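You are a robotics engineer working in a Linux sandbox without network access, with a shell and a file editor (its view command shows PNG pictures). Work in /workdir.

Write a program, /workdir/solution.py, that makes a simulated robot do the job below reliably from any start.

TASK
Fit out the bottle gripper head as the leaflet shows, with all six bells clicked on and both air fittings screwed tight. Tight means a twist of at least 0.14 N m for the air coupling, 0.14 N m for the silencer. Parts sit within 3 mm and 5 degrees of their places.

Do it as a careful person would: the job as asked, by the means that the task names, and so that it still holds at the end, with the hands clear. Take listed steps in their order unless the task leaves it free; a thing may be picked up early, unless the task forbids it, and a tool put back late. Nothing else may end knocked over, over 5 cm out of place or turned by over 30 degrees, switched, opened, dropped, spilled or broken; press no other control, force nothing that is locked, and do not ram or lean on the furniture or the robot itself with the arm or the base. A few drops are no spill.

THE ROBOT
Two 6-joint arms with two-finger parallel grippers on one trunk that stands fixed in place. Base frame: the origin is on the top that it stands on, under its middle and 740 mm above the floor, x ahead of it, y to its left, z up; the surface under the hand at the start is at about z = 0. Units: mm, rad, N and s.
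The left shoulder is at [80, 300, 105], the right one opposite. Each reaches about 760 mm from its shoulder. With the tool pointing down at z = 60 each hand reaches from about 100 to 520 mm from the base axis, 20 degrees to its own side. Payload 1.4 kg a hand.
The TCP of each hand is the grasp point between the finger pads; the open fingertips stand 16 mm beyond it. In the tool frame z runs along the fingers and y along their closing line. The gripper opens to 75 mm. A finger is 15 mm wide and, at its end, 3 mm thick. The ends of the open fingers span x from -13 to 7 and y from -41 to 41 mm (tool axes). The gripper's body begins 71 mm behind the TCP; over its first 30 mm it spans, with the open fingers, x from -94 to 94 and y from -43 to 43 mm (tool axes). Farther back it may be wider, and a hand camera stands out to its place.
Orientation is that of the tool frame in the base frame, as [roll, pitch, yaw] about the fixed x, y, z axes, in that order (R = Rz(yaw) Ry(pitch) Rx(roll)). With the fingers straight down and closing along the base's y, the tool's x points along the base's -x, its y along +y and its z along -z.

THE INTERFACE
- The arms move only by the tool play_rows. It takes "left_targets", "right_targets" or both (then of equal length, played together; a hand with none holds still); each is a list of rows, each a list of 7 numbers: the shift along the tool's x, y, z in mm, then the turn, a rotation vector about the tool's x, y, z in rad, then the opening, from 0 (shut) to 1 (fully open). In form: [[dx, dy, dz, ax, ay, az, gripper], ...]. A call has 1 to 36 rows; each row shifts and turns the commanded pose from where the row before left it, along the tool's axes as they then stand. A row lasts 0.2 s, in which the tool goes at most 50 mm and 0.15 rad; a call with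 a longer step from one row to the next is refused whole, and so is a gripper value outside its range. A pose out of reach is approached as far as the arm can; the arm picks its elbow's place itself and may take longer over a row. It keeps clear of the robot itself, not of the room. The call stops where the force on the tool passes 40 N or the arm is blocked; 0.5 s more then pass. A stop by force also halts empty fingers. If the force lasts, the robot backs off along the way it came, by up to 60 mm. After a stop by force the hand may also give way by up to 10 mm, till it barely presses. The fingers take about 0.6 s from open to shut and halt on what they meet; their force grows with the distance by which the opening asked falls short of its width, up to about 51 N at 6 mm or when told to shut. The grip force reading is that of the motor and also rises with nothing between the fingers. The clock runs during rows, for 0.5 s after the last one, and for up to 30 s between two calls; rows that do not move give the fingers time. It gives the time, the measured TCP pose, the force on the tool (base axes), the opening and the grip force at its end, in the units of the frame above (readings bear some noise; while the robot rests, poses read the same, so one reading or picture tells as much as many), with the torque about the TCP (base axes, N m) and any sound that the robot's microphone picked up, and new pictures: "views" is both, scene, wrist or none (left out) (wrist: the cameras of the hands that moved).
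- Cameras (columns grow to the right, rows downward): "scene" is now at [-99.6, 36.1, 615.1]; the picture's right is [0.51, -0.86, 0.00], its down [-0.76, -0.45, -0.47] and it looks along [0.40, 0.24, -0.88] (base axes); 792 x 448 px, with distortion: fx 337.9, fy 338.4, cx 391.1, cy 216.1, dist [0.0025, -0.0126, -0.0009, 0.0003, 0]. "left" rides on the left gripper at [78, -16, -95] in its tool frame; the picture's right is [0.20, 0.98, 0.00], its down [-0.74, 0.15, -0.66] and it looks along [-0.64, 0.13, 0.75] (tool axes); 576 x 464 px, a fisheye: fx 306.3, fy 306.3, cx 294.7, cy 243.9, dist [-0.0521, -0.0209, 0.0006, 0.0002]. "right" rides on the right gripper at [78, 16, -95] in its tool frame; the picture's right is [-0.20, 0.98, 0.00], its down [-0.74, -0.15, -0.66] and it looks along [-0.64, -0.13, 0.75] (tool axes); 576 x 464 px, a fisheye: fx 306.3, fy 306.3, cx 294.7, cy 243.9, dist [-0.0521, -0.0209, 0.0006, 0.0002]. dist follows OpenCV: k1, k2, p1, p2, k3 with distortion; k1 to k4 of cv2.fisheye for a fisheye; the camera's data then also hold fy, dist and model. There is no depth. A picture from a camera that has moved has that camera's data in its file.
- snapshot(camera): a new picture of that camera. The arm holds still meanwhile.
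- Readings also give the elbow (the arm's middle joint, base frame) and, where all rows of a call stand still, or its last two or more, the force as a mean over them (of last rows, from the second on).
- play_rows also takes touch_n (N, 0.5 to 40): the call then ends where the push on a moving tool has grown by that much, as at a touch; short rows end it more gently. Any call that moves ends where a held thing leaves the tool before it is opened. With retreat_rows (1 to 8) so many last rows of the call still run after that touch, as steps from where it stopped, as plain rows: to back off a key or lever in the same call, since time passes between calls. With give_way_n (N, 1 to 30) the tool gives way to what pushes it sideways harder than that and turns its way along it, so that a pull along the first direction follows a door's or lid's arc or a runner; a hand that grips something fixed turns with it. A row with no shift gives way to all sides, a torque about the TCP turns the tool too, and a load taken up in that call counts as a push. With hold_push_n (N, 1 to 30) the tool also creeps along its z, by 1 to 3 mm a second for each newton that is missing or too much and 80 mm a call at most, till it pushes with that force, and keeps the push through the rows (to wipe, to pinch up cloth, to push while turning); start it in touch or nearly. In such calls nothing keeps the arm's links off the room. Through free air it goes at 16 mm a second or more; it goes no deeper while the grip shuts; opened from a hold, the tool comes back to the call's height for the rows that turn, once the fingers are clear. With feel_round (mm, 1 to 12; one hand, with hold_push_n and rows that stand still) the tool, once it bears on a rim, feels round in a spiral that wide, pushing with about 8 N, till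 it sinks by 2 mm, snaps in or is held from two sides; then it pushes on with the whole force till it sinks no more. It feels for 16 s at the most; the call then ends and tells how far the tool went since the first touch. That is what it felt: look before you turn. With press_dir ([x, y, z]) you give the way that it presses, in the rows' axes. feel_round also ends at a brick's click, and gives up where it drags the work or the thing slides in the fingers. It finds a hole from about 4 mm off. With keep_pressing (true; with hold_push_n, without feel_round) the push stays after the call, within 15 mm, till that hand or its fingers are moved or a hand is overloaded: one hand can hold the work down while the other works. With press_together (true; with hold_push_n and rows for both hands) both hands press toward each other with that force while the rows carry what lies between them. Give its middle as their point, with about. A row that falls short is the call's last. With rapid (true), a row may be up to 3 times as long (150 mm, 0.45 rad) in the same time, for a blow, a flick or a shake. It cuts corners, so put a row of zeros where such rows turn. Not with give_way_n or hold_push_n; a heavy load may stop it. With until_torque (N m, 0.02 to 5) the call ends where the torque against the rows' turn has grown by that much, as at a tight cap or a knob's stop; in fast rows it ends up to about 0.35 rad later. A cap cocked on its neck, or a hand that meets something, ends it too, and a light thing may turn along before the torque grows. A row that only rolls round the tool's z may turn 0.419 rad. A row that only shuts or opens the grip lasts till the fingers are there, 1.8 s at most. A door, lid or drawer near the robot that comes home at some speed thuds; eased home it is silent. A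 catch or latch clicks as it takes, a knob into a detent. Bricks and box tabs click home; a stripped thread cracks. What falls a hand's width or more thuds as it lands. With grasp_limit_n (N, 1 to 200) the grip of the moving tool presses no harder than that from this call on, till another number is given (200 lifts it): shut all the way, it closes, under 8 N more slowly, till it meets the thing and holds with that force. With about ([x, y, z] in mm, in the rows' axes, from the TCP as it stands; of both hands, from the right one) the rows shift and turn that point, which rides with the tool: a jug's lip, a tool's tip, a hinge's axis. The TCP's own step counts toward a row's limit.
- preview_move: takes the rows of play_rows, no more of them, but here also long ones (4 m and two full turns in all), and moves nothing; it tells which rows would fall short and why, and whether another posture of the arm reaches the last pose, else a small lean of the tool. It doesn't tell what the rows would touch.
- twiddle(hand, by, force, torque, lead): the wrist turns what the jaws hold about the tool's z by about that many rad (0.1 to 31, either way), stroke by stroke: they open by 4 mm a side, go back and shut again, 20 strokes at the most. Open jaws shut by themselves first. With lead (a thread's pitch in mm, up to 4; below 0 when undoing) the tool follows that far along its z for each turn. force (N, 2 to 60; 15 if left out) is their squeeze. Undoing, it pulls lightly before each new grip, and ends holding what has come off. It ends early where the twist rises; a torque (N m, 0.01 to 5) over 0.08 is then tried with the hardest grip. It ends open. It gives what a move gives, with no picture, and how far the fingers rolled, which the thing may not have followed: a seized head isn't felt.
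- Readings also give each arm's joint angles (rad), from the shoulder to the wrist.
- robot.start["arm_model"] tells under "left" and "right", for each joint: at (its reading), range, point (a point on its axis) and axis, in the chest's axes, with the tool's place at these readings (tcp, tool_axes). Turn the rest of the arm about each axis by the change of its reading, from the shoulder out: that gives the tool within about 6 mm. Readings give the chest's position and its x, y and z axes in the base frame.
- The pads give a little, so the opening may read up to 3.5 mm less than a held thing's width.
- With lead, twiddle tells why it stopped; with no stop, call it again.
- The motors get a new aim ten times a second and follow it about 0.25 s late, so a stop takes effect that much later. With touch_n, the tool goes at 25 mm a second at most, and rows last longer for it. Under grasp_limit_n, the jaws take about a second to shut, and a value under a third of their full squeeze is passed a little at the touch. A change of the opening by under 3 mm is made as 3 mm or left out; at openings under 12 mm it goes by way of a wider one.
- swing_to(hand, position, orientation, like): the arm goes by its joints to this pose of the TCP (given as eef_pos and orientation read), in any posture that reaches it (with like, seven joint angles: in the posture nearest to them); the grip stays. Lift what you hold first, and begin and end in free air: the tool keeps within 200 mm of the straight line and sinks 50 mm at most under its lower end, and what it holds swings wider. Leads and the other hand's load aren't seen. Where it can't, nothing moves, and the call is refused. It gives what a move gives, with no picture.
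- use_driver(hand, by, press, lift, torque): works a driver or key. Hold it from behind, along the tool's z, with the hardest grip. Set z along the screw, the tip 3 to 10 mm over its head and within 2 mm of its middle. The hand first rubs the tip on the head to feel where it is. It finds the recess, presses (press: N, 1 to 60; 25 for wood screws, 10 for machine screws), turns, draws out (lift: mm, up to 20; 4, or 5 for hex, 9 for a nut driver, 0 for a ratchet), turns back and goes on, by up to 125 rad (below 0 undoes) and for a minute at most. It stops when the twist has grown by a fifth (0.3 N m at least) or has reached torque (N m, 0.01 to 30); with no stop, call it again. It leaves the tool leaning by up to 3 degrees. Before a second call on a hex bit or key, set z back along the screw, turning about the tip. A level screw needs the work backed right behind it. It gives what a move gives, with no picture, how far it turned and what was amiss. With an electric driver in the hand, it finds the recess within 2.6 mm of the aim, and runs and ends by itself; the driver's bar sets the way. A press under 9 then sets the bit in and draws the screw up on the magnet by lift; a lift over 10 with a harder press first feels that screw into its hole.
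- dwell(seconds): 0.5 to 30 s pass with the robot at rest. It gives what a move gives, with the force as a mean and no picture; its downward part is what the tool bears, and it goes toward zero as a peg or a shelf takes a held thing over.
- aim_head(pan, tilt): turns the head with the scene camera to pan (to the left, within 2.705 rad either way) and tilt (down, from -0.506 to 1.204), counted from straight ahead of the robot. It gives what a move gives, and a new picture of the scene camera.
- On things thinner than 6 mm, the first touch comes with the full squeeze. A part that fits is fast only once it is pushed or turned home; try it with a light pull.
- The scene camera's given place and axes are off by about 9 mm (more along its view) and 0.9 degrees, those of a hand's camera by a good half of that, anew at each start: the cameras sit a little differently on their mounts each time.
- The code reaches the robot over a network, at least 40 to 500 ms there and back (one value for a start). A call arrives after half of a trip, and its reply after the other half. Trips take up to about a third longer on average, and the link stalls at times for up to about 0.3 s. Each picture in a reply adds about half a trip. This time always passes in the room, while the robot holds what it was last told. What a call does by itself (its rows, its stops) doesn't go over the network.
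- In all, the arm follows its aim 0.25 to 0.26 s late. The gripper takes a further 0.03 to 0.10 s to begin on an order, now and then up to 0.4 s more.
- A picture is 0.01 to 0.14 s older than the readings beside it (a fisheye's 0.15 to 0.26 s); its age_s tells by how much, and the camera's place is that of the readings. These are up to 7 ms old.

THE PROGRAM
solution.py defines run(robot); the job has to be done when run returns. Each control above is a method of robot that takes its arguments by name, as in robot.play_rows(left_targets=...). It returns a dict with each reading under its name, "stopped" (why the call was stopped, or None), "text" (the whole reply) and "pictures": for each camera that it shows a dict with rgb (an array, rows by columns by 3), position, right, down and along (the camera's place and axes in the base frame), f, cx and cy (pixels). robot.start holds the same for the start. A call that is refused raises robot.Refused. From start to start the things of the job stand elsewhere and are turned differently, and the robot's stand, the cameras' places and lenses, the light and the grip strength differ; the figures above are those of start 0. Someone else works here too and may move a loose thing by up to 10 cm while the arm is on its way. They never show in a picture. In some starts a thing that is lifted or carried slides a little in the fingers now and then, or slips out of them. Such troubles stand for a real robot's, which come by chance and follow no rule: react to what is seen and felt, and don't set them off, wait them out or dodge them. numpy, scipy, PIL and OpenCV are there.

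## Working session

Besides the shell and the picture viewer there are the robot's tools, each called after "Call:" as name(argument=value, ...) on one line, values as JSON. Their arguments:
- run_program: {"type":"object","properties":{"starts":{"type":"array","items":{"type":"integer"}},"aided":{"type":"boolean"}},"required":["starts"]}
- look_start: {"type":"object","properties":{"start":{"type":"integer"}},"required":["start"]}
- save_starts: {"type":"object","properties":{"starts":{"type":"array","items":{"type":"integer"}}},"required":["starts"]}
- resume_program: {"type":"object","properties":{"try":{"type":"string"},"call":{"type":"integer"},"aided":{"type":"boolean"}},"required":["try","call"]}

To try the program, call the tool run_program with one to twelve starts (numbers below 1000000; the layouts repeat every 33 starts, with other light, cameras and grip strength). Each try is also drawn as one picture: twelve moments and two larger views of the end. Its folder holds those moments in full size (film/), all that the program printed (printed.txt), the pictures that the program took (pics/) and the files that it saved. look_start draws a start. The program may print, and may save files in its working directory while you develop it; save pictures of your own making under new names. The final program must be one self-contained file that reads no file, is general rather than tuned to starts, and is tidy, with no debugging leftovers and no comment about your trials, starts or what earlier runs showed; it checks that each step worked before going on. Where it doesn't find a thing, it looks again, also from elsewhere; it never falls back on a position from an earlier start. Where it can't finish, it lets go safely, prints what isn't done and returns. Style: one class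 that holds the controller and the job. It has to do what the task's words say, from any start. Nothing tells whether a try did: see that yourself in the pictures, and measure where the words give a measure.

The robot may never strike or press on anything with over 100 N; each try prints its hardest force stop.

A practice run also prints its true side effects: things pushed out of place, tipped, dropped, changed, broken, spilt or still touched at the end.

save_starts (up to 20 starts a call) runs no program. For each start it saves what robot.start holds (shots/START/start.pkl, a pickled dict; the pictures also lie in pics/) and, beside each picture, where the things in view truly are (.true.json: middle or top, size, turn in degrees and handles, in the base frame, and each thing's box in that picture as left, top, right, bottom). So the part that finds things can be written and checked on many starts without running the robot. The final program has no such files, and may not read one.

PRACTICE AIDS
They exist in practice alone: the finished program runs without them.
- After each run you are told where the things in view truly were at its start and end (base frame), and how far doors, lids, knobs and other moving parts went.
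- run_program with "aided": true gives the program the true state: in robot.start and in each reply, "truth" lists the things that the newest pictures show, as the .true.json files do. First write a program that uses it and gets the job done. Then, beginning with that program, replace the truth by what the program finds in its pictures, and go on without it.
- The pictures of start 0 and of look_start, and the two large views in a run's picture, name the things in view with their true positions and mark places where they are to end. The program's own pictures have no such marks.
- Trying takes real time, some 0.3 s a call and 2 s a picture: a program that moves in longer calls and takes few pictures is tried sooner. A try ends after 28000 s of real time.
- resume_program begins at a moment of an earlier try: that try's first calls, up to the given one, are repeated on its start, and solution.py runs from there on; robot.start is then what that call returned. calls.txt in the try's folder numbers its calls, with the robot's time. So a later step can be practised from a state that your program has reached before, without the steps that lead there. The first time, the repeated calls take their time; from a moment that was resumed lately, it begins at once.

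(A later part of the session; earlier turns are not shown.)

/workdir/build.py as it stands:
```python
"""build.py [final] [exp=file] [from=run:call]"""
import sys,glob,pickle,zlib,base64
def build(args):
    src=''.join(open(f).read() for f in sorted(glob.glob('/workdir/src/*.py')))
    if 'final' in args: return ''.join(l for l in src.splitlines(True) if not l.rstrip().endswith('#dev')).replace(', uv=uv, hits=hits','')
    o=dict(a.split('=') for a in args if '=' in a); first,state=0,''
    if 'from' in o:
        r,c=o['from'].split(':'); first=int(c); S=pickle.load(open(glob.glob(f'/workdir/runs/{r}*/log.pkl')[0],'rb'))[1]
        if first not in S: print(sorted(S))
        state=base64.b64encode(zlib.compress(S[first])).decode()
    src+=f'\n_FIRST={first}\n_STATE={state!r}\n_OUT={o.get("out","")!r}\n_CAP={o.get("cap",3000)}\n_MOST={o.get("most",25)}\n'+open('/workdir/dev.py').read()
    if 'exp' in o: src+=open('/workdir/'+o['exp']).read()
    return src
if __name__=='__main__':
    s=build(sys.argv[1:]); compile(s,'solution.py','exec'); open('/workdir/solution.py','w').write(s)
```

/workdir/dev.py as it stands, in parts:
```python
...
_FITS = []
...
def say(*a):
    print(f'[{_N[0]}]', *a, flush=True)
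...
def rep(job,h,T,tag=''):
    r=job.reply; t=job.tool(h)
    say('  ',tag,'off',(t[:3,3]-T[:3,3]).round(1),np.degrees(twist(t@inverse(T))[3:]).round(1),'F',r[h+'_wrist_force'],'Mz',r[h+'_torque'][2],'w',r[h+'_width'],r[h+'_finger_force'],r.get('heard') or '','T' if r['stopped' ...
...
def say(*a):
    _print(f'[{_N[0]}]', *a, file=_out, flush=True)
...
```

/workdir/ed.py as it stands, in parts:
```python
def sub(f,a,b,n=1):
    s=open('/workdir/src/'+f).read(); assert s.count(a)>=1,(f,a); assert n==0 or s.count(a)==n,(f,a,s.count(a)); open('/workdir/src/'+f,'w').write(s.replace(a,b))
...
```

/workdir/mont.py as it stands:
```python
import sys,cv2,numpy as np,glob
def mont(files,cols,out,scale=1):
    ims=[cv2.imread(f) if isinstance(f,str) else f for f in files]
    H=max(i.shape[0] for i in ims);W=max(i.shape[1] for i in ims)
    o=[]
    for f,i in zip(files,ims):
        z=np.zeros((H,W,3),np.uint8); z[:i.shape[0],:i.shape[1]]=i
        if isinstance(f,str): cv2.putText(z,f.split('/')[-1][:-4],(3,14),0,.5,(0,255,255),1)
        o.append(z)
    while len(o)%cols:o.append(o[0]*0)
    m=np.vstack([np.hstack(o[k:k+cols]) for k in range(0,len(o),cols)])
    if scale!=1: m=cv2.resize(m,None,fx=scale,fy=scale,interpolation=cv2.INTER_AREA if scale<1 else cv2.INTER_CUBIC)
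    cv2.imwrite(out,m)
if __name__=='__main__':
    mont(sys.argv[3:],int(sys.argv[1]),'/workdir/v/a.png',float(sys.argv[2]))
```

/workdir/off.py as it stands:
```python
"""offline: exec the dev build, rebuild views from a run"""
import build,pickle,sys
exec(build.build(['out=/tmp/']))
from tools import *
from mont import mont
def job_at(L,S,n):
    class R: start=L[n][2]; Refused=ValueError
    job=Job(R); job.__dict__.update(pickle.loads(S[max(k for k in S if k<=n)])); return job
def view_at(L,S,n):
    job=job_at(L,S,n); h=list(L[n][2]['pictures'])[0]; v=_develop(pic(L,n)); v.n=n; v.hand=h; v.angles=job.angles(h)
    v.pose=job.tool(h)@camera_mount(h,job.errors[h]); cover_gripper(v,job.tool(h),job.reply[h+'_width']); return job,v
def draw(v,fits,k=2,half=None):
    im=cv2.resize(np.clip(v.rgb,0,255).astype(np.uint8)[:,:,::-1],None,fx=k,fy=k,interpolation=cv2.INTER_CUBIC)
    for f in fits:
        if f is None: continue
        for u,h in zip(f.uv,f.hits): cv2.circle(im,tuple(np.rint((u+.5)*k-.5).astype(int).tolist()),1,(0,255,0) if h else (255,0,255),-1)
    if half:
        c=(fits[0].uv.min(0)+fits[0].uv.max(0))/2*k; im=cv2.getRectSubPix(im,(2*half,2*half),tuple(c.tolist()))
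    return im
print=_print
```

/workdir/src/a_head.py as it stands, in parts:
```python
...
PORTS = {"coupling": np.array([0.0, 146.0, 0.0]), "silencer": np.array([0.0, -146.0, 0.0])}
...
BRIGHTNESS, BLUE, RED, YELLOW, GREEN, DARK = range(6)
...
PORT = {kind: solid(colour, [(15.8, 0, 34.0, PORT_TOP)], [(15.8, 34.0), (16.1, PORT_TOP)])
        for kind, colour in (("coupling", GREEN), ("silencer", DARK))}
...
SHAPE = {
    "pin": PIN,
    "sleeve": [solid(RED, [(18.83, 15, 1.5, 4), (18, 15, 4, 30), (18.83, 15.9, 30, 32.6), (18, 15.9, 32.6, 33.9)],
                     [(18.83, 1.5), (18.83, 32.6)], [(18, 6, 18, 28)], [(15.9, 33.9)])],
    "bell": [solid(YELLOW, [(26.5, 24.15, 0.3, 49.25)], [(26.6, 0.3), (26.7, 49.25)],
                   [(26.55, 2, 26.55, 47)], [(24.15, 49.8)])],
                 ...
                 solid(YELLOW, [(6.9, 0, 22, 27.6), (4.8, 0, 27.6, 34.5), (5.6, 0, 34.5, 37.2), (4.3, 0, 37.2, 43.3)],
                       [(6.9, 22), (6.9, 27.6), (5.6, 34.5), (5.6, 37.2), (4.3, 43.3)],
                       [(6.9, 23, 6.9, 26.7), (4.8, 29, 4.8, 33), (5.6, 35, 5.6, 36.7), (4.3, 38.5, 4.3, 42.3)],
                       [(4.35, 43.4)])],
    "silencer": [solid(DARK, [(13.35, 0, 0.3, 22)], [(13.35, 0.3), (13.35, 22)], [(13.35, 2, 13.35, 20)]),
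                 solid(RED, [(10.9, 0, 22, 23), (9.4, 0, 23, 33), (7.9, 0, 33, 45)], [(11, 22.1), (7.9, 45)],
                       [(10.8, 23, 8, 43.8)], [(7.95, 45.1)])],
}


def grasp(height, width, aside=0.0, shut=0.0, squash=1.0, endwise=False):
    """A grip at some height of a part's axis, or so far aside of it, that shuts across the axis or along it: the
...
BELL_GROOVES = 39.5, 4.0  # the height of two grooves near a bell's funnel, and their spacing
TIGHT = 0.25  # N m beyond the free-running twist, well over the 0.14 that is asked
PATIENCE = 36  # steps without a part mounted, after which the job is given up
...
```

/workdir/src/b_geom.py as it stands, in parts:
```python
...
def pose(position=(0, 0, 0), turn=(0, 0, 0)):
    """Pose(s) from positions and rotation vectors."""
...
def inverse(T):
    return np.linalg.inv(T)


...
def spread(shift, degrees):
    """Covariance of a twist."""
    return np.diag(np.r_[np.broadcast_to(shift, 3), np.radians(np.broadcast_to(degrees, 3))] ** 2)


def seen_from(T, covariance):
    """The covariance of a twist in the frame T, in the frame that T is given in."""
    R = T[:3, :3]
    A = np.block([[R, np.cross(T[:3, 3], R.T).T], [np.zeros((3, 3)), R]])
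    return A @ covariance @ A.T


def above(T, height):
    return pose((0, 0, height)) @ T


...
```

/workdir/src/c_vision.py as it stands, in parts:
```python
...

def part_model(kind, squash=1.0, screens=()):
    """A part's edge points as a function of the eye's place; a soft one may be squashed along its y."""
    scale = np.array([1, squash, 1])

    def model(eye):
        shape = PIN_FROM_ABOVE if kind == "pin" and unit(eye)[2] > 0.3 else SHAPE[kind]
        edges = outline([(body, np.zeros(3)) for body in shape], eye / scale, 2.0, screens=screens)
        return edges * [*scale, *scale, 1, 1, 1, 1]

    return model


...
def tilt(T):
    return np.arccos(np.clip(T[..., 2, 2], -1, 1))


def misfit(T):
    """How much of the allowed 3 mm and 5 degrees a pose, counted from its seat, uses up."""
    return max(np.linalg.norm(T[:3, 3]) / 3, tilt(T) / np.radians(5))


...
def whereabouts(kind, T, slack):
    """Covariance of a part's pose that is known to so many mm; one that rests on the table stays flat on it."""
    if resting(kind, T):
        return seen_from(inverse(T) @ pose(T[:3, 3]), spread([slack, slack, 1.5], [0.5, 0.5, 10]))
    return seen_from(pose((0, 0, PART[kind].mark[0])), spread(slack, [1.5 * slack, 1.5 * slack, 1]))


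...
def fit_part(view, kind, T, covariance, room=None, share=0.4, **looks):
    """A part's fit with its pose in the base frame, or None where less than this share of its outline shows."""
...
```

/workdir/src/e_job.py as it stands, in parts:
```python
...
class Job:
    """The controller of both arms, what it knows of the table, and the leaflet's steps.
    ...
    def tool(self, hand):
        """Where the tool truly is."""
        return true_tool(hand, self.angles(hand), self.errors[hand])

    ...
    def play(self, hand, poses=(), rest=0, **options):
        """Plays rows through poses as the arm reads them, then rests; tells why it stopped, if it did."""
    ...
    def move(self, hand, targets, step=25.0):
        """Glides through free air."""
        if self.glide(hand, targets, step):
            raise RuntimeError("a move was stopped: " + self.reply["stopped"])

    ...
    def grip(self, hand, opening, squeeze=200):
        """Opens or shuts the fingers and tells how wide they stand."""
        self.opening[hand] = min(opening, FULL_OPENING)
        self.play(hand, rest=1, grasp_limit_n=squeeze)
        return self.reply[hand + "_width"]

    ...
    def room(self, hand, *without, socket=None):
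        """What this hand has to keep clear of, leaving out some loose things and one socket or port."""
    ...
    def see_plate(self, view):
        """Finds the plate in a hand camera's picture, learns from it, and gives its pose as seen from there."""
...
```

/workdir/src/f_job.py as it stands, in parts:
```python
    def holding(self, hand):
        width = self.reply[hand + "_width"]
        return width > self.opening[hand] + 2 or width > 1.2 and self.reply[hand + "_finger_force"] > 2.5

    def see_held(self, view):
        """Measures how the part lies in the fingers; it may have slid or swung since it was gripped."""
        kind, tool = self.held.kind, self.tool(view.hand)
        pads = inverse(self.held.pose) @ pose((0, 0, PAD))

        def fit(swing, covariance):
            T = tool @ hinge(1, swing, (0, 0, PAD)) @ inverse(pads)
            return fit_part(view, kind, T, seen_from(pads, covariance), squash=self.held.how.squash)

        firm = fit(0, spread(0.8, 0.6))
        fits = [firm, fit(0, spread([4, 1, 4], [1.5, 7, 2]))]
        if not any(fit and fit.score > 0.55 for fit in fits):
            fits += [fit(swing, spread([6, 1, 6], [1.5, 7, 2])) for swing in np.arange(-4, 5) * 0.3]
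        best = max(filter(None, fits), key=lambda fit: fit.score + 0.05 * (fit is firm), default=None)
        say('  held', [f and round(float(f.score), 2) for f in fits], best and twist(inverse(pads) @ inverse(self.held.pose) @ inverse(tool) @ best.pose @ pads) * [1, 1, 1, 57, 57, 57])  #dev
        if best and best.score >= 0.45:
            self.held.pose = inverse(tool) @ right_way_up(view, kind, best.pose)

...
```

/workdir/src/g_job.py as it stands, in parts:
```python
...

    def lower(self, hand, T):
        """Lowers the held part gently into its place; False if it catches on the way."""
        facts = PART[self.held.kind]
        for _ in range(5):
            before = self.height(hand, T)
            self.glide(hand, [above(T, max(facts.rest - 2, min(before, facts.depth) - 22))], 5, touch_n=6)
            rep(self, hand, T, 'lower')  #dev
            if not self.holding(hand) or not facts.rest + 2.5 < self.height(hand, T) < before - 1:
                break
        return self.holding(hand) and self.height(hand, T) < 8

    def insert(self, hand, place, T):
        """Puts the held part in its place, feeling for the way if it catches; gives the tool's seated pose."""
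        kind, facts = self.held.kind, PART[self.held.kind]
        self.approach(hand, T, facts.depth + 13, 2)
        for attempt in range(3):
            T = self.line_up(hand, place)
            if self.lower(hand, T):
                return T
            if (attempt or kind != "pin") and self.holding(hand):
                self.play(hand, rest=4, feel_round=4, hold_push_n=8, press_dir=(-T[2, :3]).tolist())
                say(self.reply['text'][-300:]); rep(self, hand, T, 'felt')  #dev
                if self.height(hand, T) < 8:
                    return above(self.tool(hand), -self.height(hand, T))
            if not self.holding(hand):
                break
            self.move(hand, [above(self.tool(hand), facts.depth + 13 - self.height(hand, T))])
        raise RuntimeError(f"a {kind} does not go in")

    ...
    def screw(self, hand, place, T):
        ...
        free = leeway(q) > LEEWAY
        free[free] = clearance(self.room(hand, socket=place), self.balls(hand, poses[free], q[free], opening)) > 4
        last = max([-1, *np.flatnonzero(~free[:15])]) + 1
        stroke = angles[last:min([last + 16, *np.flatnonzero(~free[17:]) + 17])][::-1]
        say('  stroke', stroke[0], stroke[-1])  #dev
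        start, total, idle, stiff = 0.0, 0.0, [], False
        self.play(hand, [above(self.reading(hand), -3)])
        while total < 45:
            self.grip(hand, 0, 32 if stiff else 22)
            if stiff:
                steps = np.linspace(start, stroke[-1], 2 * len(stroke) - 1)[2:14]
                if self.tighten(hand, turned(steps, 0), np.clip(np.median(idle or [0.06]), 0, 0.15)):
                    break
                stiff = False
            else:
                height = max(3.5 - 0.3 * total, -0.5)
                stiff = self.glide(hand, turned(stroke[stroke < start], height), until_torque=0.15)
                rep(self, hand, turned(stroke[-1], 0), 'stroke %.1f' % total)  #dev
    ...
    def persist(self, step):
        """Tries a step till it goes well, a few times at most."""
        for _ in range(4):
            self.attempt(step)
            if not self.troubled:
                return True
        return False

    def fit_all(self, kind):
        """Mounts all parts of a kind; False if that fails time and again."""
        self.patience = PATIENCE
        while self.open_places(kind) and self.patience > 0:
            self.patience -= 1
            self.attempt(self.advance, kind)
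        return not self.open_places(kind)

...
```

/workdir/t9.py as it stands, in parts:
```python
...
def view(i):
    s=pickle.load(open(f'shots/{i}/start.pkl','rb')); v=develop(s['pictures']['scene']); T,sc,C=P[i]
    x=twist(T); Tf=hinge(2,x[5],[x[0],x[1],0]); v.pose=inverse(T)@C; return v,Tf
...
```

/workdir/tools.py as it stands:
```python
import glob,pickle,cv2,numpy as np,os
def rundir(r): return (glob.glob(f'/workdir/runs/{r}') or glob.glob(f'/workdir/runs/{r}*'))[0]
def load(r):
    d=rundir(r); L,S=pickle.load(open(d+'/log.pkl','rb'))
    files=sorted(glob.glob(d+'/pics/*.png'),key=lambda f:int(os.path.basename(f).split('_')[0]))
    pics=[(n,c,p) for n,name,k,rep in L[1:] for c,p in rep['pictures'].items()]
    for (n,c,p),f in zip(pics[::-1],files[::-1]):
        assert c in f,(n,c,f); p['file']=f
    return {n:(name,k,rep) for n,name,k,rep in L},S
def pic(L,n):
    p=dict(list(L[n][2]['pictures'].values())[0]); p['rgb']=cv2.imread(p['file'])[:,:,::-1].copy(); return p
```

```bash
cd /workdir && sed -n 420,500p src/c_vision.py; ls shots | wc -l; ls shots/3 shots/3/pics; grep -l 'true.json' *.py
```

```text
    if fit is None or fit.count < share * len(whole(inverse(fit.pose)[:3, 3])):
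        return None
    fit.pose = view.pose @ fit.pose
    return fit


def best_of(fits):
    return max(filter(None, fits), key=lambda fit: fit.score, default=None)


def likely_fits(view, kind, centre, guesses, count, slack, room):
    """Fits of a part to a coloured patch, starting from those few of many poses that agree most with the picture."""
    model, to_camera, trials = part_model(kind), inverse(view.pose), []
    nudges = np.array([(u, v) for u in range(-6, 7, 2) for v in range(-6, 7, 2)])[:, None]
    for T in guesses:
        mark = carry(T, (0, 0, PART[kind].mark[0]))
        T = pose(ground(view, centre, mark[2])[0] - mark) @ T
        uv, normal, colour, _ = imaged(view, model, to_camera @ T)
        if len(uv) > 20:
            trials.append((agreement(view, uv + nudges, normal, colour, 2.5).max(), T))
    trials.sort(key=lambda trial: -trial[0])
    return [fit_part(view, kind, T, whereabouts(kind, T, slack), room) for _, T in trials[:count]]


def identify(view, kind, centre, slack, room):
    """The best fit of a part on the table to a coloured patch: standing, or else lying."""
    upright = best_of(likely_fits(view, kind, centre, [np.eye(4)], 1, slack, room))
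    if upright and upright.score > 0.8 and kind in LAYERS:
        return upright
    lean, height = PART[kind].lying
    guesses = hinge(2, np.arange(16) * np.pi / 8) @ hinge(1, lean, (0, 0, height))
    lying = best_of(likely_fits(view, kind, centre, guesses, 3, slack, room))
    if lying and kind in LAYERS:
        lying.score -= 0.12
    return best_of([upright, lying])


def tumbled(view, kind, centre, room):
    """The best fit of a part that rests on anything, at any tilt; a tube's outline is the same end over end."""
    turns = [hinge(2, yaw) @ hinge(1, lean) for lean in np.arange(4 if kind in ("sleeve", "bell") else 7) * np.pi / 6
             for yaw in np.linspace(0, 2 * np.pi, int(11.5 * np.sin(lean)) + 1, endpoint=False)]
    centred = pose((0, 0, -PART[kind].mark[0]))
    guesses = [above(turn @ centred, height) for turn in turns for height in (28, 52, 76, 100)]
    fits = filter(None, likely_fits(view, kind, centre, guesses, 12, 8, room))
    fits = [fit for fit in fits if resting(kind, fit.pose) or propped(kind, fit.pose, room)]
    return max(fits, key=lambda fit: fit.count * (fit.score - 0.5), default=None)


def end_over_end(kind, T):
    return T @ hinge(0, np.pi, (0, 0, PART[kind].height))


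def right_way_up(view, kind, T):
    """A part's pose, turned end over end if it is a bell whose grooves show at the wrong end."""
    eye, (level, spacing), height = inverse(T) @ view.pose[:, 3], BELL_GROOVES, PART[kind].height
    if kind != "bell" or np.hypot(eye[0], eye[1]) < 50:
        return T
    a, z = np.arctan2(eye[1], eye[0]) + np.linspace(-0.8, 0.8, 40), np.linspace(-5.5, 5.5, 45)
    window, ripples = (1 - (z / 5.5) ** 2) ** 2, []
    for band in level, height - level:
        side = np.stack(np.broadcast_arrays(26.6 * np.cos(a), 26.6 * np.sin(a), band + z[:, None]), -1)
        shade = cv2.remap(view.rgb, pixels(view, carry(T, side)).astype(np.float32), None, cv2.INTER_CUBIC)
        shade = cv2.blur(np.log(shade[..., :2].sum(-1).clip(1)), (7, 1))
        shade = shade - np.vander(z, 3) @ np.polyfit(z, shade, 2, w=np.sqrt(window))
        ripples.append(np.median(abs(window * np.exp(2j * np.pi * z / spacing) @ shade)) / window.sum())
    say('  grooves', np.array(ripples) * 1000)  #dev
    return end_over_end(kind, T) if ripples[1] > max(3 * ripples[0], 0.003) else T


def middle(thing):
    return carry(thing.pose, (0, 0, PART[thing.kind].height / 2))


def alike(one, other):
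    """Whether two sightings are of the same thing."""
    return one.kind == other.kind and np.linalg.norm(middle(one) - middle(other)) < 28


33
shots/3:
pics
start.pkl

shots/3/pics:
000_left.json
000_left.png
000_left.true.json
000_right.json
000_right.png
000_right.true.json
000_scene.json
000_scene.png
000_scene.true.json
dump.py
r1.py
```

```bash
cd /workdir && cat > u23.py <<'E'
exec(open('off.py').read())
import copy,re,glob
base=copy.deepcopy(SHAPE['coupling'])
def variant(name):
    s=copy.deepcopy(base)
    if 'dark' in name: s[0].colour=DARK
    if 'slim' in name:
        s[1].rings=[(6.7, 22), (6.8, 27.6), (5.45, 34.5), (5.55, 37.2), (4.3, 43.3)]
        s[1].walls=[(6.8, 23, 6.8, 26.7), (4.45, 29, 4.45, 33), (5.5, 35, 5.5, 36.7), (4.05, 38.5, 4.05, 42.3)]
        s[1].inner=[(4.42,43.4)]
    SHAPE['coupling']=s
names='old','slim','dark slim'
P=[];Q=[]
for d in sorted(glob.glob('runs/027_*')+glob.glob('runs/03*')):
    T=open(d+'/say.txt').read().split('\n'); L=None; cur=None
    for l in T:
        m=re.match(r'\[(\d+)\] (\w+) (left|right) cost \S+ \[(.*?)\]',l)
        if m: cur=m.group(2); xyz=np.array([float(x) for x in m.group(4).split()])
        m=re.match(r'\[(\d+)\]\s+(pick|sits) \(',l)
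        if m and cur=='coupling':
            if L is None: L,S=load(d[5:])
            n=int(m.group(1)); job,v=view_at(L,S,n); out=[]
            if m.group(2)=='pick':
                th=min([t for t in job.things if t.kind=='coupling'],key=lambda t:np.linalg.norm(t.pose[:3,3]-xyz),default=None)
                if th is None: continue
                for nm in names:
                    variant(nm); _FITS.clear(); f=fit_part(v,'coupling',th.pose,whereabouts('coupling',th.pose,6),job.room(v.hand,th),.15)
                    out.append((f.score,f.pose[:3,3]) if f else (0,np.zeros(3)))
                P.append([o[0] for o in out]+[np.linalg.norm(out[0][1]-out[2][1])]); print(d[5:],n,'pick',int(np.degrees(tilt(th.pose))),np.array(P[-1]))
            else:
                for nm in names:
                    variant(nm); _FITS.clear(); pl=job.see_plate(v); b=(job.plate if pl is None else pl)@pose(PORTS['coupling'])
                    f=fit_part(v,'coupling',above(b,40.8),spread([1.2,1.2,4],1.5),screens=[(PORT['coupling'],np.array([0,0,-40.8]))])
                    out+=[f.score,misfit(inverse(above(b,39.8))@f.pose)] if f else [0,9]
                Q.append(out); print(d[5:],n,'sits',np.array(out))
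print(np.median(P,0),np.percentile(P,10,0)); print(np.median(Q,0),np.percentile(Q,10,0),np.percentile(Q,90,0))
E
time python3 u23.py > /tmp/o23.txt; tail -2 /tmp/o23.txt; awk '{print}' /tmp/o23.txt | grep pick | awk '{gsub(/[][]/," "); if ($7<0.7 || $8>1.2) print}'; grep sits /tmp/o23.txt | awk '{gsub(/[][]/," "); if ($8<0.65 || $9>0.5) print}'
```

```text
[0.89 0.92 0.89 0.43] [0.77 0.8  0.74 0.16]
[0.81 0.24 0.86 0.21 0.81 0.15] [0.7  0.15 0.71 0.1  0.7  0.08] [0.88 0.39 0.93 0.37 0.87 0.32]
027_start105 448 pick 89  0.74 0.79 0.68 0.47 
027_start108 474 pick 90  0.68 0.72 0.61 0.3  
027_start108 490 pick 90  0.79 0.79 0.64 0.07 
030_start113 646 pick 119  0.58 0.58 0.52 5.71 
030_start116 462 pick 90  0.83 0.85 0.42 4.53 
030_start119 473 pick 0  0.89 0.91 0.91 1.24 
030_start139 537 pick 90  0.75 0.74 0.59 0.43 
031_start128 403 pick 90  0.84 0.86 0.67 0.2  
031_start131 414 pick 90  0.91 0.91 0.53 0.96 
030_start113 632 sits  0.21 4.94 0.2  4.87 0.15 2.28 
030_start113 639 sits  0.29 4.26 0.28 4.17 0.19 3.75 
real	1m2.934s
user	1m59.481s
sys	0m0.444s
```

```bash
cd /workdir && cp -r src src_bak13 && cat > /tmp/e.py <<'E'
from ed import *
sub('a_head.py','''                       [(6.9, 22), (6.9, 27.6), (5.6, 34.5), (5.6, 37.2), (4.3, 43.3)],
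                       [(6.9, 23, 6.9, 26.7), (4.8, 29, 4.8, 33), (5.6, 35, 5.6, 36.7), (4.3, 38.5, 4.3, 42.3)],
                       [(4.35, 43.4)])],''','''                       [(6.7, 22), (6.8, 27.6), (5.45, 34.5), (5.55, 37.2), (4.3, 43.3)],
                       [(6.8, 23, 6.8, 26.7), (4.45, 29, 4.45, 33), (5.5, 35, 5.5, 36.7), (4.05, 38.5, 4.05, 42.3)],
                       [(4.42, 43.4)])],''')
sub('a_head.py','''                       [(10.8, 23, 8, 43.8)], [(7.95, 45.1)])],
}
''','''                       [(10.8, 23, 8, 43.8)], [(7.95, 45.1)])],
}
# Held over its green port, a coupling's body stands out by its darkness rather than by its colour.
SHAPE_IN_HAND = {**SHAPE, "coupling": [SHAPE["silencer"][0], SHAPE["coupling"][1]]}
''')
sub('a_head.py','''TIGHT = 0.25''','''NUDGES = (-1.4, 0), (-0.6, 1.4), (-0.6, -1.4), (1.2, 0), (-2.7, 0)  # along the tool's x and y, to find a stud
TIGHT = 0.25''')
sub('c_vision.py','def part_model(kind, squash=1.0, screens=()):','def part_model(kind, squash=1.0, screens=(), shapes=SHAPE):')
sub('c_vision.py','> 0.3 else SHAPE[kind]','> 0.3 else shapes[kind]')
sub('f_job.py','''            return fit_part(view, kind, T, seen_from(pads, covariance), squash=self.held.how.squash)''',
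'''            return fit_part(view, kind, T, seen_from(pads, covariance), squash=squash, shapes=SHAPE_IN_HAND)''')
sub('f_job.py','''        kind, tool = self.held.kind, self.tool(view.hand)
''','''        kind, squash, tool = self.held.kind, self.held.how.squash, self.tool(view.hand)
''')
sub('g_job.py','''    def lower(self, hand, T):''','''    def gone_in(self, hand, T):
        return self.holding(hand) and self.height(hand, T) < (6.6 if self.held.kind in PORTS else 8)

    def lower(self, hand, T):''')
sub('g_job.py','''        return self.holding(hand) and self.height(hand, T) < 8

''','''        return self.gone_in(hand, T)

''')
sub('g_job.py','''            if (attempt or kind != "pin") and self.holding(hand):
                self.play(hand, rest=4, feel_round=4, hold_push_n=8, press_dir=(-T[2, :3]).tolist())
                say(self.reply['text'][-300:]); rep(self, hand, T, 'felt')  #dev
                if self.height(hand, T) < 8:
''','''            for nudge in NUDGES if kind in PORTS and self.holding(hand) else ():
                aside = pose(T[:3, :2] @ nudge * [1, 1, 0]) @ T
                for height in 6, 1.5:
                    self.move(hand, [above(aside, facts.depth + height)])
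                rep(self, hand, T, 'nudged')  #dev
                if self.lower(hand, aside):
                    return aside
            if (attempt or kind != "pin") and self.holding(hand):
                self.play(hand, rest=4, feel_round=4, hold_push_n=8, press_dir=(-T[2, :3]).tolist())
                rep(self, hand, T, 'felt')  #dev
                if self.gone_in(hand, T):
''')
sub('g_job.py','''            self.grip(hand, 0, 32 if stiff else 22)
''','''            if self.grip(hand, 0, 32 if stiff else 22) < opening - 16:
                raise RuntimeError("a fitting has come off its stud")
''')
E
PYTHONPATH=. python3 /tmp/e.py && awk 'length>120 && !/#dev/ {print FILENAME": "FNR}' src/*.py; cat x14.py; cat build.py
```

```text
_rng = np.random.default_rng(int(_tm.time() * 1e6) % 2 ** 31 + _os.getpid())
_line_up = Job.line_up
_LEFT = {'coupling': 1, 'silencer': 1}
def _line_up2(self, hand, place):
    if _LEFT[self.held.kind]:
        _LEFT[self.held.kind] -= 1
        _line_up(self, hand, place)
        self.move(hand, [above(self.tool(hand), _rng.uniform(0, 30))])
        keep = self.opening[hand]
        self.grip(hand, self.held.how.width + 14); self.play(hand, rest=2); self.move(hand, [above(self.tool(hand), 30)]); self.grip(hand, keep)
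        say('  DROPPED', self.held.kind, self.tool(hand)[:3, 3].round())
        raise RuntimeError('injected drop')
    return _line_up(self, hand, place)
Job.line_up = _line_up2
def experiment(job):
    job.persist(job.find_workplace)
    for kind in PORTS:
        say('result', kind, job.fit_all(kind))
    job.persist(job.park)
"""build.py [final] [exp=file] [from=run:call]"""
import sys,glob,pickle,zlib,base64
def build(args):
    src=''.join(open(f).read() for f in sorted(glob.glob('/workdir/src/*.py')))
    if 'final' in args: return ''.join(l for l in src.splitlines(True) if not l.rstrip().endswith('#dev')).replace(', uv=uv, hits=hits','')
    o=dict(a.split('=') for a in args if '=' in a); first,state=0,''
    if 'from' in o:
        r,c=o['from'].split(':'); first=int(c); S=pickle.load(open(glob.glob(f'/workdir/runs/{r}*/log.pkl')[0],'rb'))[1]
        if first not in S: print(sorted(S))
        state=base64.b64encode(zlib.compress(S[first])).decode()
    src+=f'\n_FIRST={first}\n_STATE={state!r}\n_OUT={o.get("out","")!r}\n_CAP={o.get("cap",3000)}\n_MOST={o.get("most",25)}\n'+open('/workdir/dev.py').read()
    if 'exp' in o: src+=open('/workdir/'+o['exp']).read()
    return src
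if __name__=='__main__':
    s=build(sys.argv[1:]); compile(s,'solution.py','exec'); open('/workdir/solution.py','w').write(s)
```

```bash
cd /workdir && cat > x16.py <<'E'

_rng = np.random.default_rng(int(_tm.time() * 1e6) % 2 ** 31 + _os.getpid())
_seating = Job.seating
_A = {k: _rng.uniform(0, 2 * np.pi) for k in PORTS}
def _seating2(self, hand, place, plate):
    T = _seating(self, hand, place, plate); a = _A[self.held.kind]
    d = 1.8 * np.array([np.cos(a), np.sin(a), 0])
    say('  BIAS (tool axes)', d @ T[:3, :2])
    return pose(d) @ T
Job.seating = _seating2
def experiment(job):
    job.persist(job.find_workplace)
    for kind in PORTS:
        say('result', kind, job.fit_all(kind))
    job.persist(job.park)
E
python3 build.py exp=x16.py cap=1200 most=5
```

```text
(no output)
```

Call:
run_program(starts=[2,9,14,18,23,31])

```text
start 2: the program ran to its end; ended at 429 s after 216 calls; force stops 0; side effects: none; picture: runs/032_start2/film.png
truly, at the start (base frame, mm): centring pin middle [139.0, 236.0, 18.0], turned -26.0 degrees; rubber sleeve middle [211.0, 300.0, 17.0], turned 108.0 degrees; centring pin middle [614.0, -23.0, 18.0], turned -163.0 degrees; rubber sleeve middle [414.0, 198.0, 17.0], turned 172.0 degrees; centring pin middle [565.0, -90.0, 18.0], turned -170.0 degrees; rubber sleeve middle [80.0, -96.0, 17.0], turned -129.0 degrees; centring pin middle [416.0, -35.0, 18.0], turned 72.0 degrees; rubber sleeve middle [520.0, -9.0, 17.0], turned -37.0 degrees; centring pin middle [396.0, -182.0, 18.0], turned -9.0 degrees; rubber sleeve middle [230.0, -69.0, 17.0], turned -124.0 degrees; centring pin middle [89.0, 2.0, 18.0], turned 35.0 degrees; rubber sleeve middle [312.0, -47.0, 17.0], turned 62.0 degrees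; guide bell middle [309.0, 504.0, 25.0], turned 14.0 degrees; guide bell middle [411.0, 473.0, 25.0], turned -102.0 degrees; guide bell middle [547.0, 556.0, 25.0], turned 144.0 degrees; guide bell middle [152.0, 636.0, 25.0], turned 20.0 degrees
truly, at the end (base frame, mm): centring pin middle [139.0, 236.0, 18.0], turned -26.0 degrees; rubber sleeve middle [211.0, 300.0, 17.0], turned 108.0 degrees; centring pin middle [614.0, -23.0, 18.0], turned -163.0 degrees; rubber sleeve middle [414.0, 198.0, 17.0], turned 172.0 degrees; rubber sleeve middle [80.0, -96.0, 17.0], turned -129.0 degrees; centring pin middle [416.0, -35.0, 18.0], turned 72.0 degrees; rubber sleeve middle [520.0, -9.0, 17.0], turned -37.0 degrees; centring pin middle [396.0, -182.0, 18.0], turned -9.0 degrees; rubber sleeve middle [230.0, -69.0, 17.0], turned -124.0 degrees; centring pin middle [89.0, 2.0, 18.0], turned 35.0 degrees; rubber sleeve middle [312.0, -47.0, 17.0], turned 62.0 degrees; guide bell middle [309.0, 504.0, 25.0], turned 14.0 degrees; guide bell middle [411.0, 473.0, 25.0], turned -102.0 degrees; guide bell middle [547.0, 556.0, 25.0], turned 144.0 degrees; guide bell middle [152.0, 636.0, 25.0], turned 20.0 degrees; guide bell middle [419.0, 586.0, 25.0], turned 137.0 degrees

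start 9: the program ran to its end; ended at 461 s after 222 calls; force stops 0; side effects: none; picture: runs/032_start9/film.png
truly, at the start (base frame, mm): centring pin middle [259.0, -623.0, 18.0], turned 145.0 degrees; rubber sleeve middle [149.0, -406.0, 17.0], turned -110.0 degrees; centring pin middle [417.0, -437.0, 18.0], turned 112.0 degrees; rubber sleeve middle [486.0, -388.0, 17.0], turned 129.0 degrees; centring pin middle [397.0, -646.0, 18.0], turned -8.0 degrees; rubber sleeve middle [308.0, -548.0, 17.0], turned 176.0 degrees; centring pin middle [447.0, -243.0, 18.0], turned 175.0 degrees; rubber sleeve middle [608.0, -606.0, 17.0], turned 164.0 degrees; centring pin middle [254.0, -481.0, 18.0], turned -86.0 degrees; rubber sleeve middle [114.0, -190.0, 17.0], turned -169.0 degrees; centring pin middle [520.0, -529.0, 18.0], turned -92.0 degrees; rubber sleeve middle [72.0, -582.0, 17.0], turned 26.0 degrees; guide bell middle [116.0, -112.0, 25.0], turned 5.0 degrees; guide bell middle [157.0, 257.0, 25.0], turned -178.0 degrees; guide bell middle [110.0, 13.0, 25.0], turned 163.0 degrees; guide bell middle [534.0, 157.0, 25.0], turned -106.0 degrees
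truly, at the end (base frame, mm): centring pin middle [259.0, -623.0, 18.0], turned 145.0 degrees; rubber sleeve middle [149.0, -406.0, 17.0], turned -110.0 degrees; centring pin middle [417.0, -437.0, 18.0], turned 112.0 degrees; rubber sleeve middle [486.0, -388.0, 17.0], turned 129.0 degrees; centring pin middle [397.0, -646.0, 18.0], turned -8.0 degrees; rubber sleeve middle [308.0, -548.0, 17.0], turned 176.0 degrees; centring pin middle [447.0, -243.0, 18.0], turned 175.0 degrees; rubber sleeve middle [608.0, -606.0, 17.0], turned 164.0 degrees; centring pin middle [254.0, -481.0, 18.0], turned -86.0 degrees; rubber sleeve middle [114.0, -190.0, 17.0], turned -169.0 degrees; centring pin middle [520.0, -529.0, 18.0], turned -92.0 degrees; rubber sleeve middle [72.0, -582.0, 17.0], turned 26.0 degrees; guide bell middle [116.0, -112.0, 25.0], turned 5.0 degrees; guide bell middle [110.0, 13.0, 25.0], turned 163.0 degrees; guide bell middle [534.0, 157.0, 25.0], turned -106.0 degrees; guide bell middle [378.0, 291.0, 25.0], turned 133.0 degrees

start 14: the program ran to its end; ended at 506 s after 241 calls; force stops 0; side effects: none; picture: runs/032_start14/film.png
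truly, at the start (base frame, mm): centring pin middle [458.0, -272.0, 18.0], turned -174.0 degrees; rubber sleeve middle [272.0, -44.0, 17.0], turned 156.0 degrees; centring pin middle [143.0, 69.0, 18.0], turned 33.0 degrees; rubber sleeve middle [181.0, 193.0, 17.0], turned -19.0 degrees; centring pin middle [318.0, -346.0, 18.0], turned -8.0 degrees; rubber sleeve middle [386.0, -237.0, 17.0], turned -28.0 degrees; centring pin middle [105.0, -148.0, 18.0], turned 12.0 degrees; rubber sleeve middle [315.0, -191.0, 17.0], turned 94.0 degrees; centring pin middle [394.0, -122.0, 18.0], turned -106.0 degrees; rubber sleeve middle [492.0, 26.0, 17.0], turned 120.0 degrees; centring pin middle [373.0, -45.0, 18.0], turned -33.0 degrees; rubber sleeve middle [525.0, -323.0, 17.0], turned -49.0 degrees; guide bell middle [461.0, 265.0, 25.0], turned -79.0 degrees; guide bell middle [357.0, 359.0, 25.0], turned 138.0 degrees; guide bell middle [49.0, 466.0, 25.0], turned 75.0 degrees; guide bell middle [411.0, 158.0, 25.0], turned -3.0 degrees
truly, at the end (base frame, mm): centring pin middle [458.0, -272.0, 18.0], turned -174.0 degrees; rubber sleeve middle [272.0, -44.0, 17.0], turned 156.0 degrees; centring pin middle [143.0, 69.0, 18.0], turned 33.0 degrees; rubber sleeve middle [181.0, 193.0, 17.0], turned -19.0 degrees; centring pin middle [318.0, -346.0, 18.0], turned -8.0 degrees; rubber sleeve middle [386.0, -237.0, 17.0], turned -28.0 degrees; centring pin middle [105.0, -148.0, 18.0], turned 12.0 degrees; rubber sleeve middle [315.0, -191.0, 17.0], turned 94.0 degrees; centring pin middle [394.0, -122.0, 18.0], turned -106.0 degrees; rubber sleeve middle [492.0, 26.0, 17.0], turned 120.0 degrees; centring pin middle [373.0, -45.0, 18.0], turned -33.0 degrees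; rubber sleeve middle [525.0, -323.0, 17.0], turned -49.0 degrees; guide bell middle [461.0, 265.0, 25.0], turned -79.0 degrees; guide bell middle [357.0, 359.0, 25.0], turned 138.0 degrees; guide bell middle [49.0, 466.0, 25.0], turned 75.0 degrees; guide bell middle [411.0, 158.0, 25.0], turned -3.0 degrees

start 18: the program ran to its end; ended at 602 s after 296 calls; force stops 0; side effects: none; picture: runs/032_start18/film.png
truly, at the start (base frame, mm): centring pin middle [299.0, -452.0, 18.0], turned 3.0 degrees; rubber sleeve middle [244.0, -667.0, 17.0], turned -163.0 degrees; centring pin middle [68.0, -470.0, 18.0], turned 139.0 degrees; rubber sleeve middle [521.0, -727.0, 17.0], turned 59.0 degrees; centring pin middle [259.0, -566.0, 18.0], turned 147.0 degrees; rubber sleeve middle [152.0, -414.0, 17.0], turned 160.0 degrees; centring pin middle [339.0, -625.0, 18.0], turned 132.0 degrees; rubber sleeve middle [415.0, -211.0, 17.0], turned 140.0 degrees; centring pin middle [483.0, -490.0, 18.0], turned 1.0 degrees; rubber sleeve middle [414.0, -438.0, 17.0], turned -104.0 degrees; centring pin middle [478.0, -605.0, 18.0], turned -26.0 degrees; rubber sleeve middle [251.0, -775.0, 17.0], turned -56.0 degrees; guide bell middle [481.0, 201.0, 25.0], turned 158.0 degrees; guide bell middle [597.0, 17.0, 25.0], turned 68.0 degrees; guide bell middle [127.0, -121.0, 25.0], turned -26.0 degrees; guide bell middle [478.0, -116.0, 25.0], turned 98.0 degrees
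truly, at the end (base frame, mm): centring pin middle [299.0, -452.0, 18.0], turned 3.0 degrees; rubber sleeve middle [244.0, -667.0, 17.0], turned -163.0 degrees; centring pin middle [68.0, -470.0, 18.0], turned 139.0 degrees; rubber sleeve middle [521.0, -727.0, 17.0], turned 59.0 degrees; rubber sleeve middle [415.0, -211.0, 17.0], turned 140.0 degrees; centring pin middle [483.0, -490.0, 18.0], turned 1.0 degrees; rubber sleeve middle [414.0, -438.0, 17.0], turned -104.0 degrees; centring pin middle [478.0, -605.0, 18.0], turned -26.0 degrees; rubber sleeve middle [251.0, -775.0, 17.0], turned -56.0 degrees; guide bell middle [481.0, 201.0, 25.0], turned 158.0 degrees; guide bell middle [597.0, 17.0, 25.0], turned 68.0 degrees; guide bell middle [127.0, -121.0, 25.0], turned -26.0 degrees; guide bell middle [478.0, -116.0, 25.0], turned 98.0 degrees; guide bell middle [384.0, 209.0, 25.0], turned 146.0 degrees; guide bell middle [101.0, 88.0, 25.0], turned -42.0 degrees; air coupling middle [305.0, -104.0, 62.0], turned 14.0 degrees

start 23: the program ran to its end; ended at 447 s after 215 calls; force stops 0; side effects: none; picture: runs/032_start23/film.png
truly, at the start (base frame, mm): centring pin middle [445.0, 56.0, 18.0], turned 169.0 degrees; rubber sleeve middle [422.0, -195.0, 17.0], turned -81.0 degrees; centring pin middle [203.0, -378.0, 18.0], turned -71.0 degrees; rubber sleeve middle [256.0, -193.0, 17.0], turned 86.0 degrees; centring pin middle [526.0, -360.0, 18.0], turned 154.0 degrees; rubber sleeve middle [273.0, -444.0, 17.0], turned -68.0 degrees; centring pin middle [430.0, -400.0, 18.0], turned -44.0 degrees; rubber sleeve middle [152.0, -164.0, 17.0], turned 73.0 degrees; centring pin middle [355.0, -369.0, 18.0], turned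 100.0 degrees; rubber sleeve middle [326.0, -146.0, 17.0], turned -2.0 degrees; centring pin middle [489.0, -94.0, 18.0], turned 18.0 degrees; rubber sleeve middle [520.0, -241.0, 17.0], turned -41.0 degrees; guide bell middle [167.0, 0.0, 25.0], turned 102.0 degrees; guide bell middle [203.0, 452.0, 25.0], turned 47.0 degrees; guide bell middle [294.0, 519.0, 25.0], turned -72.0 degrees; guide bell middle [168.0, 124.0, 25.0], turned 104.0 degrees
truly, at the end (base frame, mm): centring pin middle [445.0, 56.0, 18.0], turned 169.0 degrees; rubber sleeve middle [422.0, -195.0, 17.0], turned -81.0 degrees; centring pin middle [203.0, -378.0, 18.0], turned -71.0 degrees; rubber sleeve middle [256.0, -193.0, 17.0], turned 86.0 degrees; centring pin middle [526.0, -360.0, 18.0], turned 154.0 degrees; rubber sleeve middle [273.0, -444.0, 17.0], turned -68.0 degrees; centring pin middle [430.0, -400.0, 18.0], turned -44.0 degrees; rubber sleeve middle [152.0, -164.0, 17.0], turned 73.0 degrees; centring pin middle [355.0, -369.0, 18.0], turned 100.0 degrees; rubber sleeve middle [326.0, -146.0, 17.0], turned -2.0 degrees; centring pin middle [489.0, -94.0, 18.0], turned 18.0 degrees; rubber sleeve middle [520.0, -241.0, 17.0], turned -41.0 degrees; guide bell middle [167.0, 0.0, 25.0], turned 102.0 degrees; guide bell middle [203.0, 452.0, 25.0], turned 47.0 degrees; guide bell middle [294.0, 519.0, 25.0], turned -72.0 degrees; guide bell middle [168.0, 124.0, 25.0], turned 104.0 degrees

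start 31: the program ran to its end; ended at 484 s after 235 calls; force stops 0; side effects: none; picture: runs/032_start31/film.png
truly, at the start (base frame, mm): centring pin middle [418.0, -471.0, 18.0], turned -37.0 degrees; rubber sleeve middle [519.0, -530.0, 17.0], turned 79.0 degrees; centring pin middle [247.0, -390.0, 18.0], turned -14.0 degrees; rubber sleeve middle [143.0, -233.0, 17.0], turned -33.0 degrees; centring pin middle [12.0, -499.0, 18.0], turned 85.0 degrees; rubber sleeve middle [325.0, -539.0, 17.0], turned 110.0 degrees; centring pin middle [434.0, -105.0, 18.0], turned -148.0 degrees; rubber sleeve middle [363.0, -397.0, 17.0], turned 43.0 degrees; centring pin middle [381.0, -247.0, 18.0], turned 92.0 degrees; rubber sleeve middle [357.0, -675.0, 17.0], turned -116.0 degrees; centring pin middle [436.0, -405.0, 18.0], turned 76.0 degrees; rubber sleeve middle [590.0, -543.0, 17.0], turned -64.0 degrees; guide bell middle [79.0, -138.0, 25.0], turned -112.0 degrees; guide bell middle [380.0, 63.0, 25.0], turned -86.0 degrees; guide bell middle [221.0, 263.0, 25.0], turned -26.0 degrees; guide bell middle [99.0, 84.0, 25.0], turned 95.0 degrees
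truly, at the end (base frame, mm): centring pin middle [418.0, -471.0, 18.0], turned -37.0 degrees; rubber sleeve middle [519.0, -530.0, 17.0], turned 79.0 degrees; centring pin middle [247.0, -390.0, 18.0], turned -14.0 degrees; rubber sleeve middle [143.0, -233.0, 17.0], turned -33.0 degrees; centring pin middle [12.0, -499.0, 18.0], turned 85.0 degrees; rubber sleeve middle [325.0, -539.0, 17.0], turned 110.0 degrees; centring pin middle [434.0, -105.0, 18.0], turned -148.0 degrees; rubber sleeve middle [363.0, -397.0, 17.0], turned 43.0 degrees; centring pin middle [381.0, -247.0, 18.0], turned 92.0 degrees; rubber sleeve middle [357.0, -675.0, 17.0], turned -116.0 degrees; centring pin middle [436.0, -405.0, 18.0], turned 76.0 degrees; rubber sleeve middle [590.0, -543.0, 17.0], turned -64.0 degrees; guide bell middle [79.0, -138.0, 25.0], turned -112.0 degrees; guide bell middle [380.0, 63.0, 25.0], turned -86.0 degrees; guide bell middle [221.0, 263.0, 25.0], turned -26.0 degrees; guide bell middle [99.0, 84.0, 25.0], turned 95.0 degrees
```

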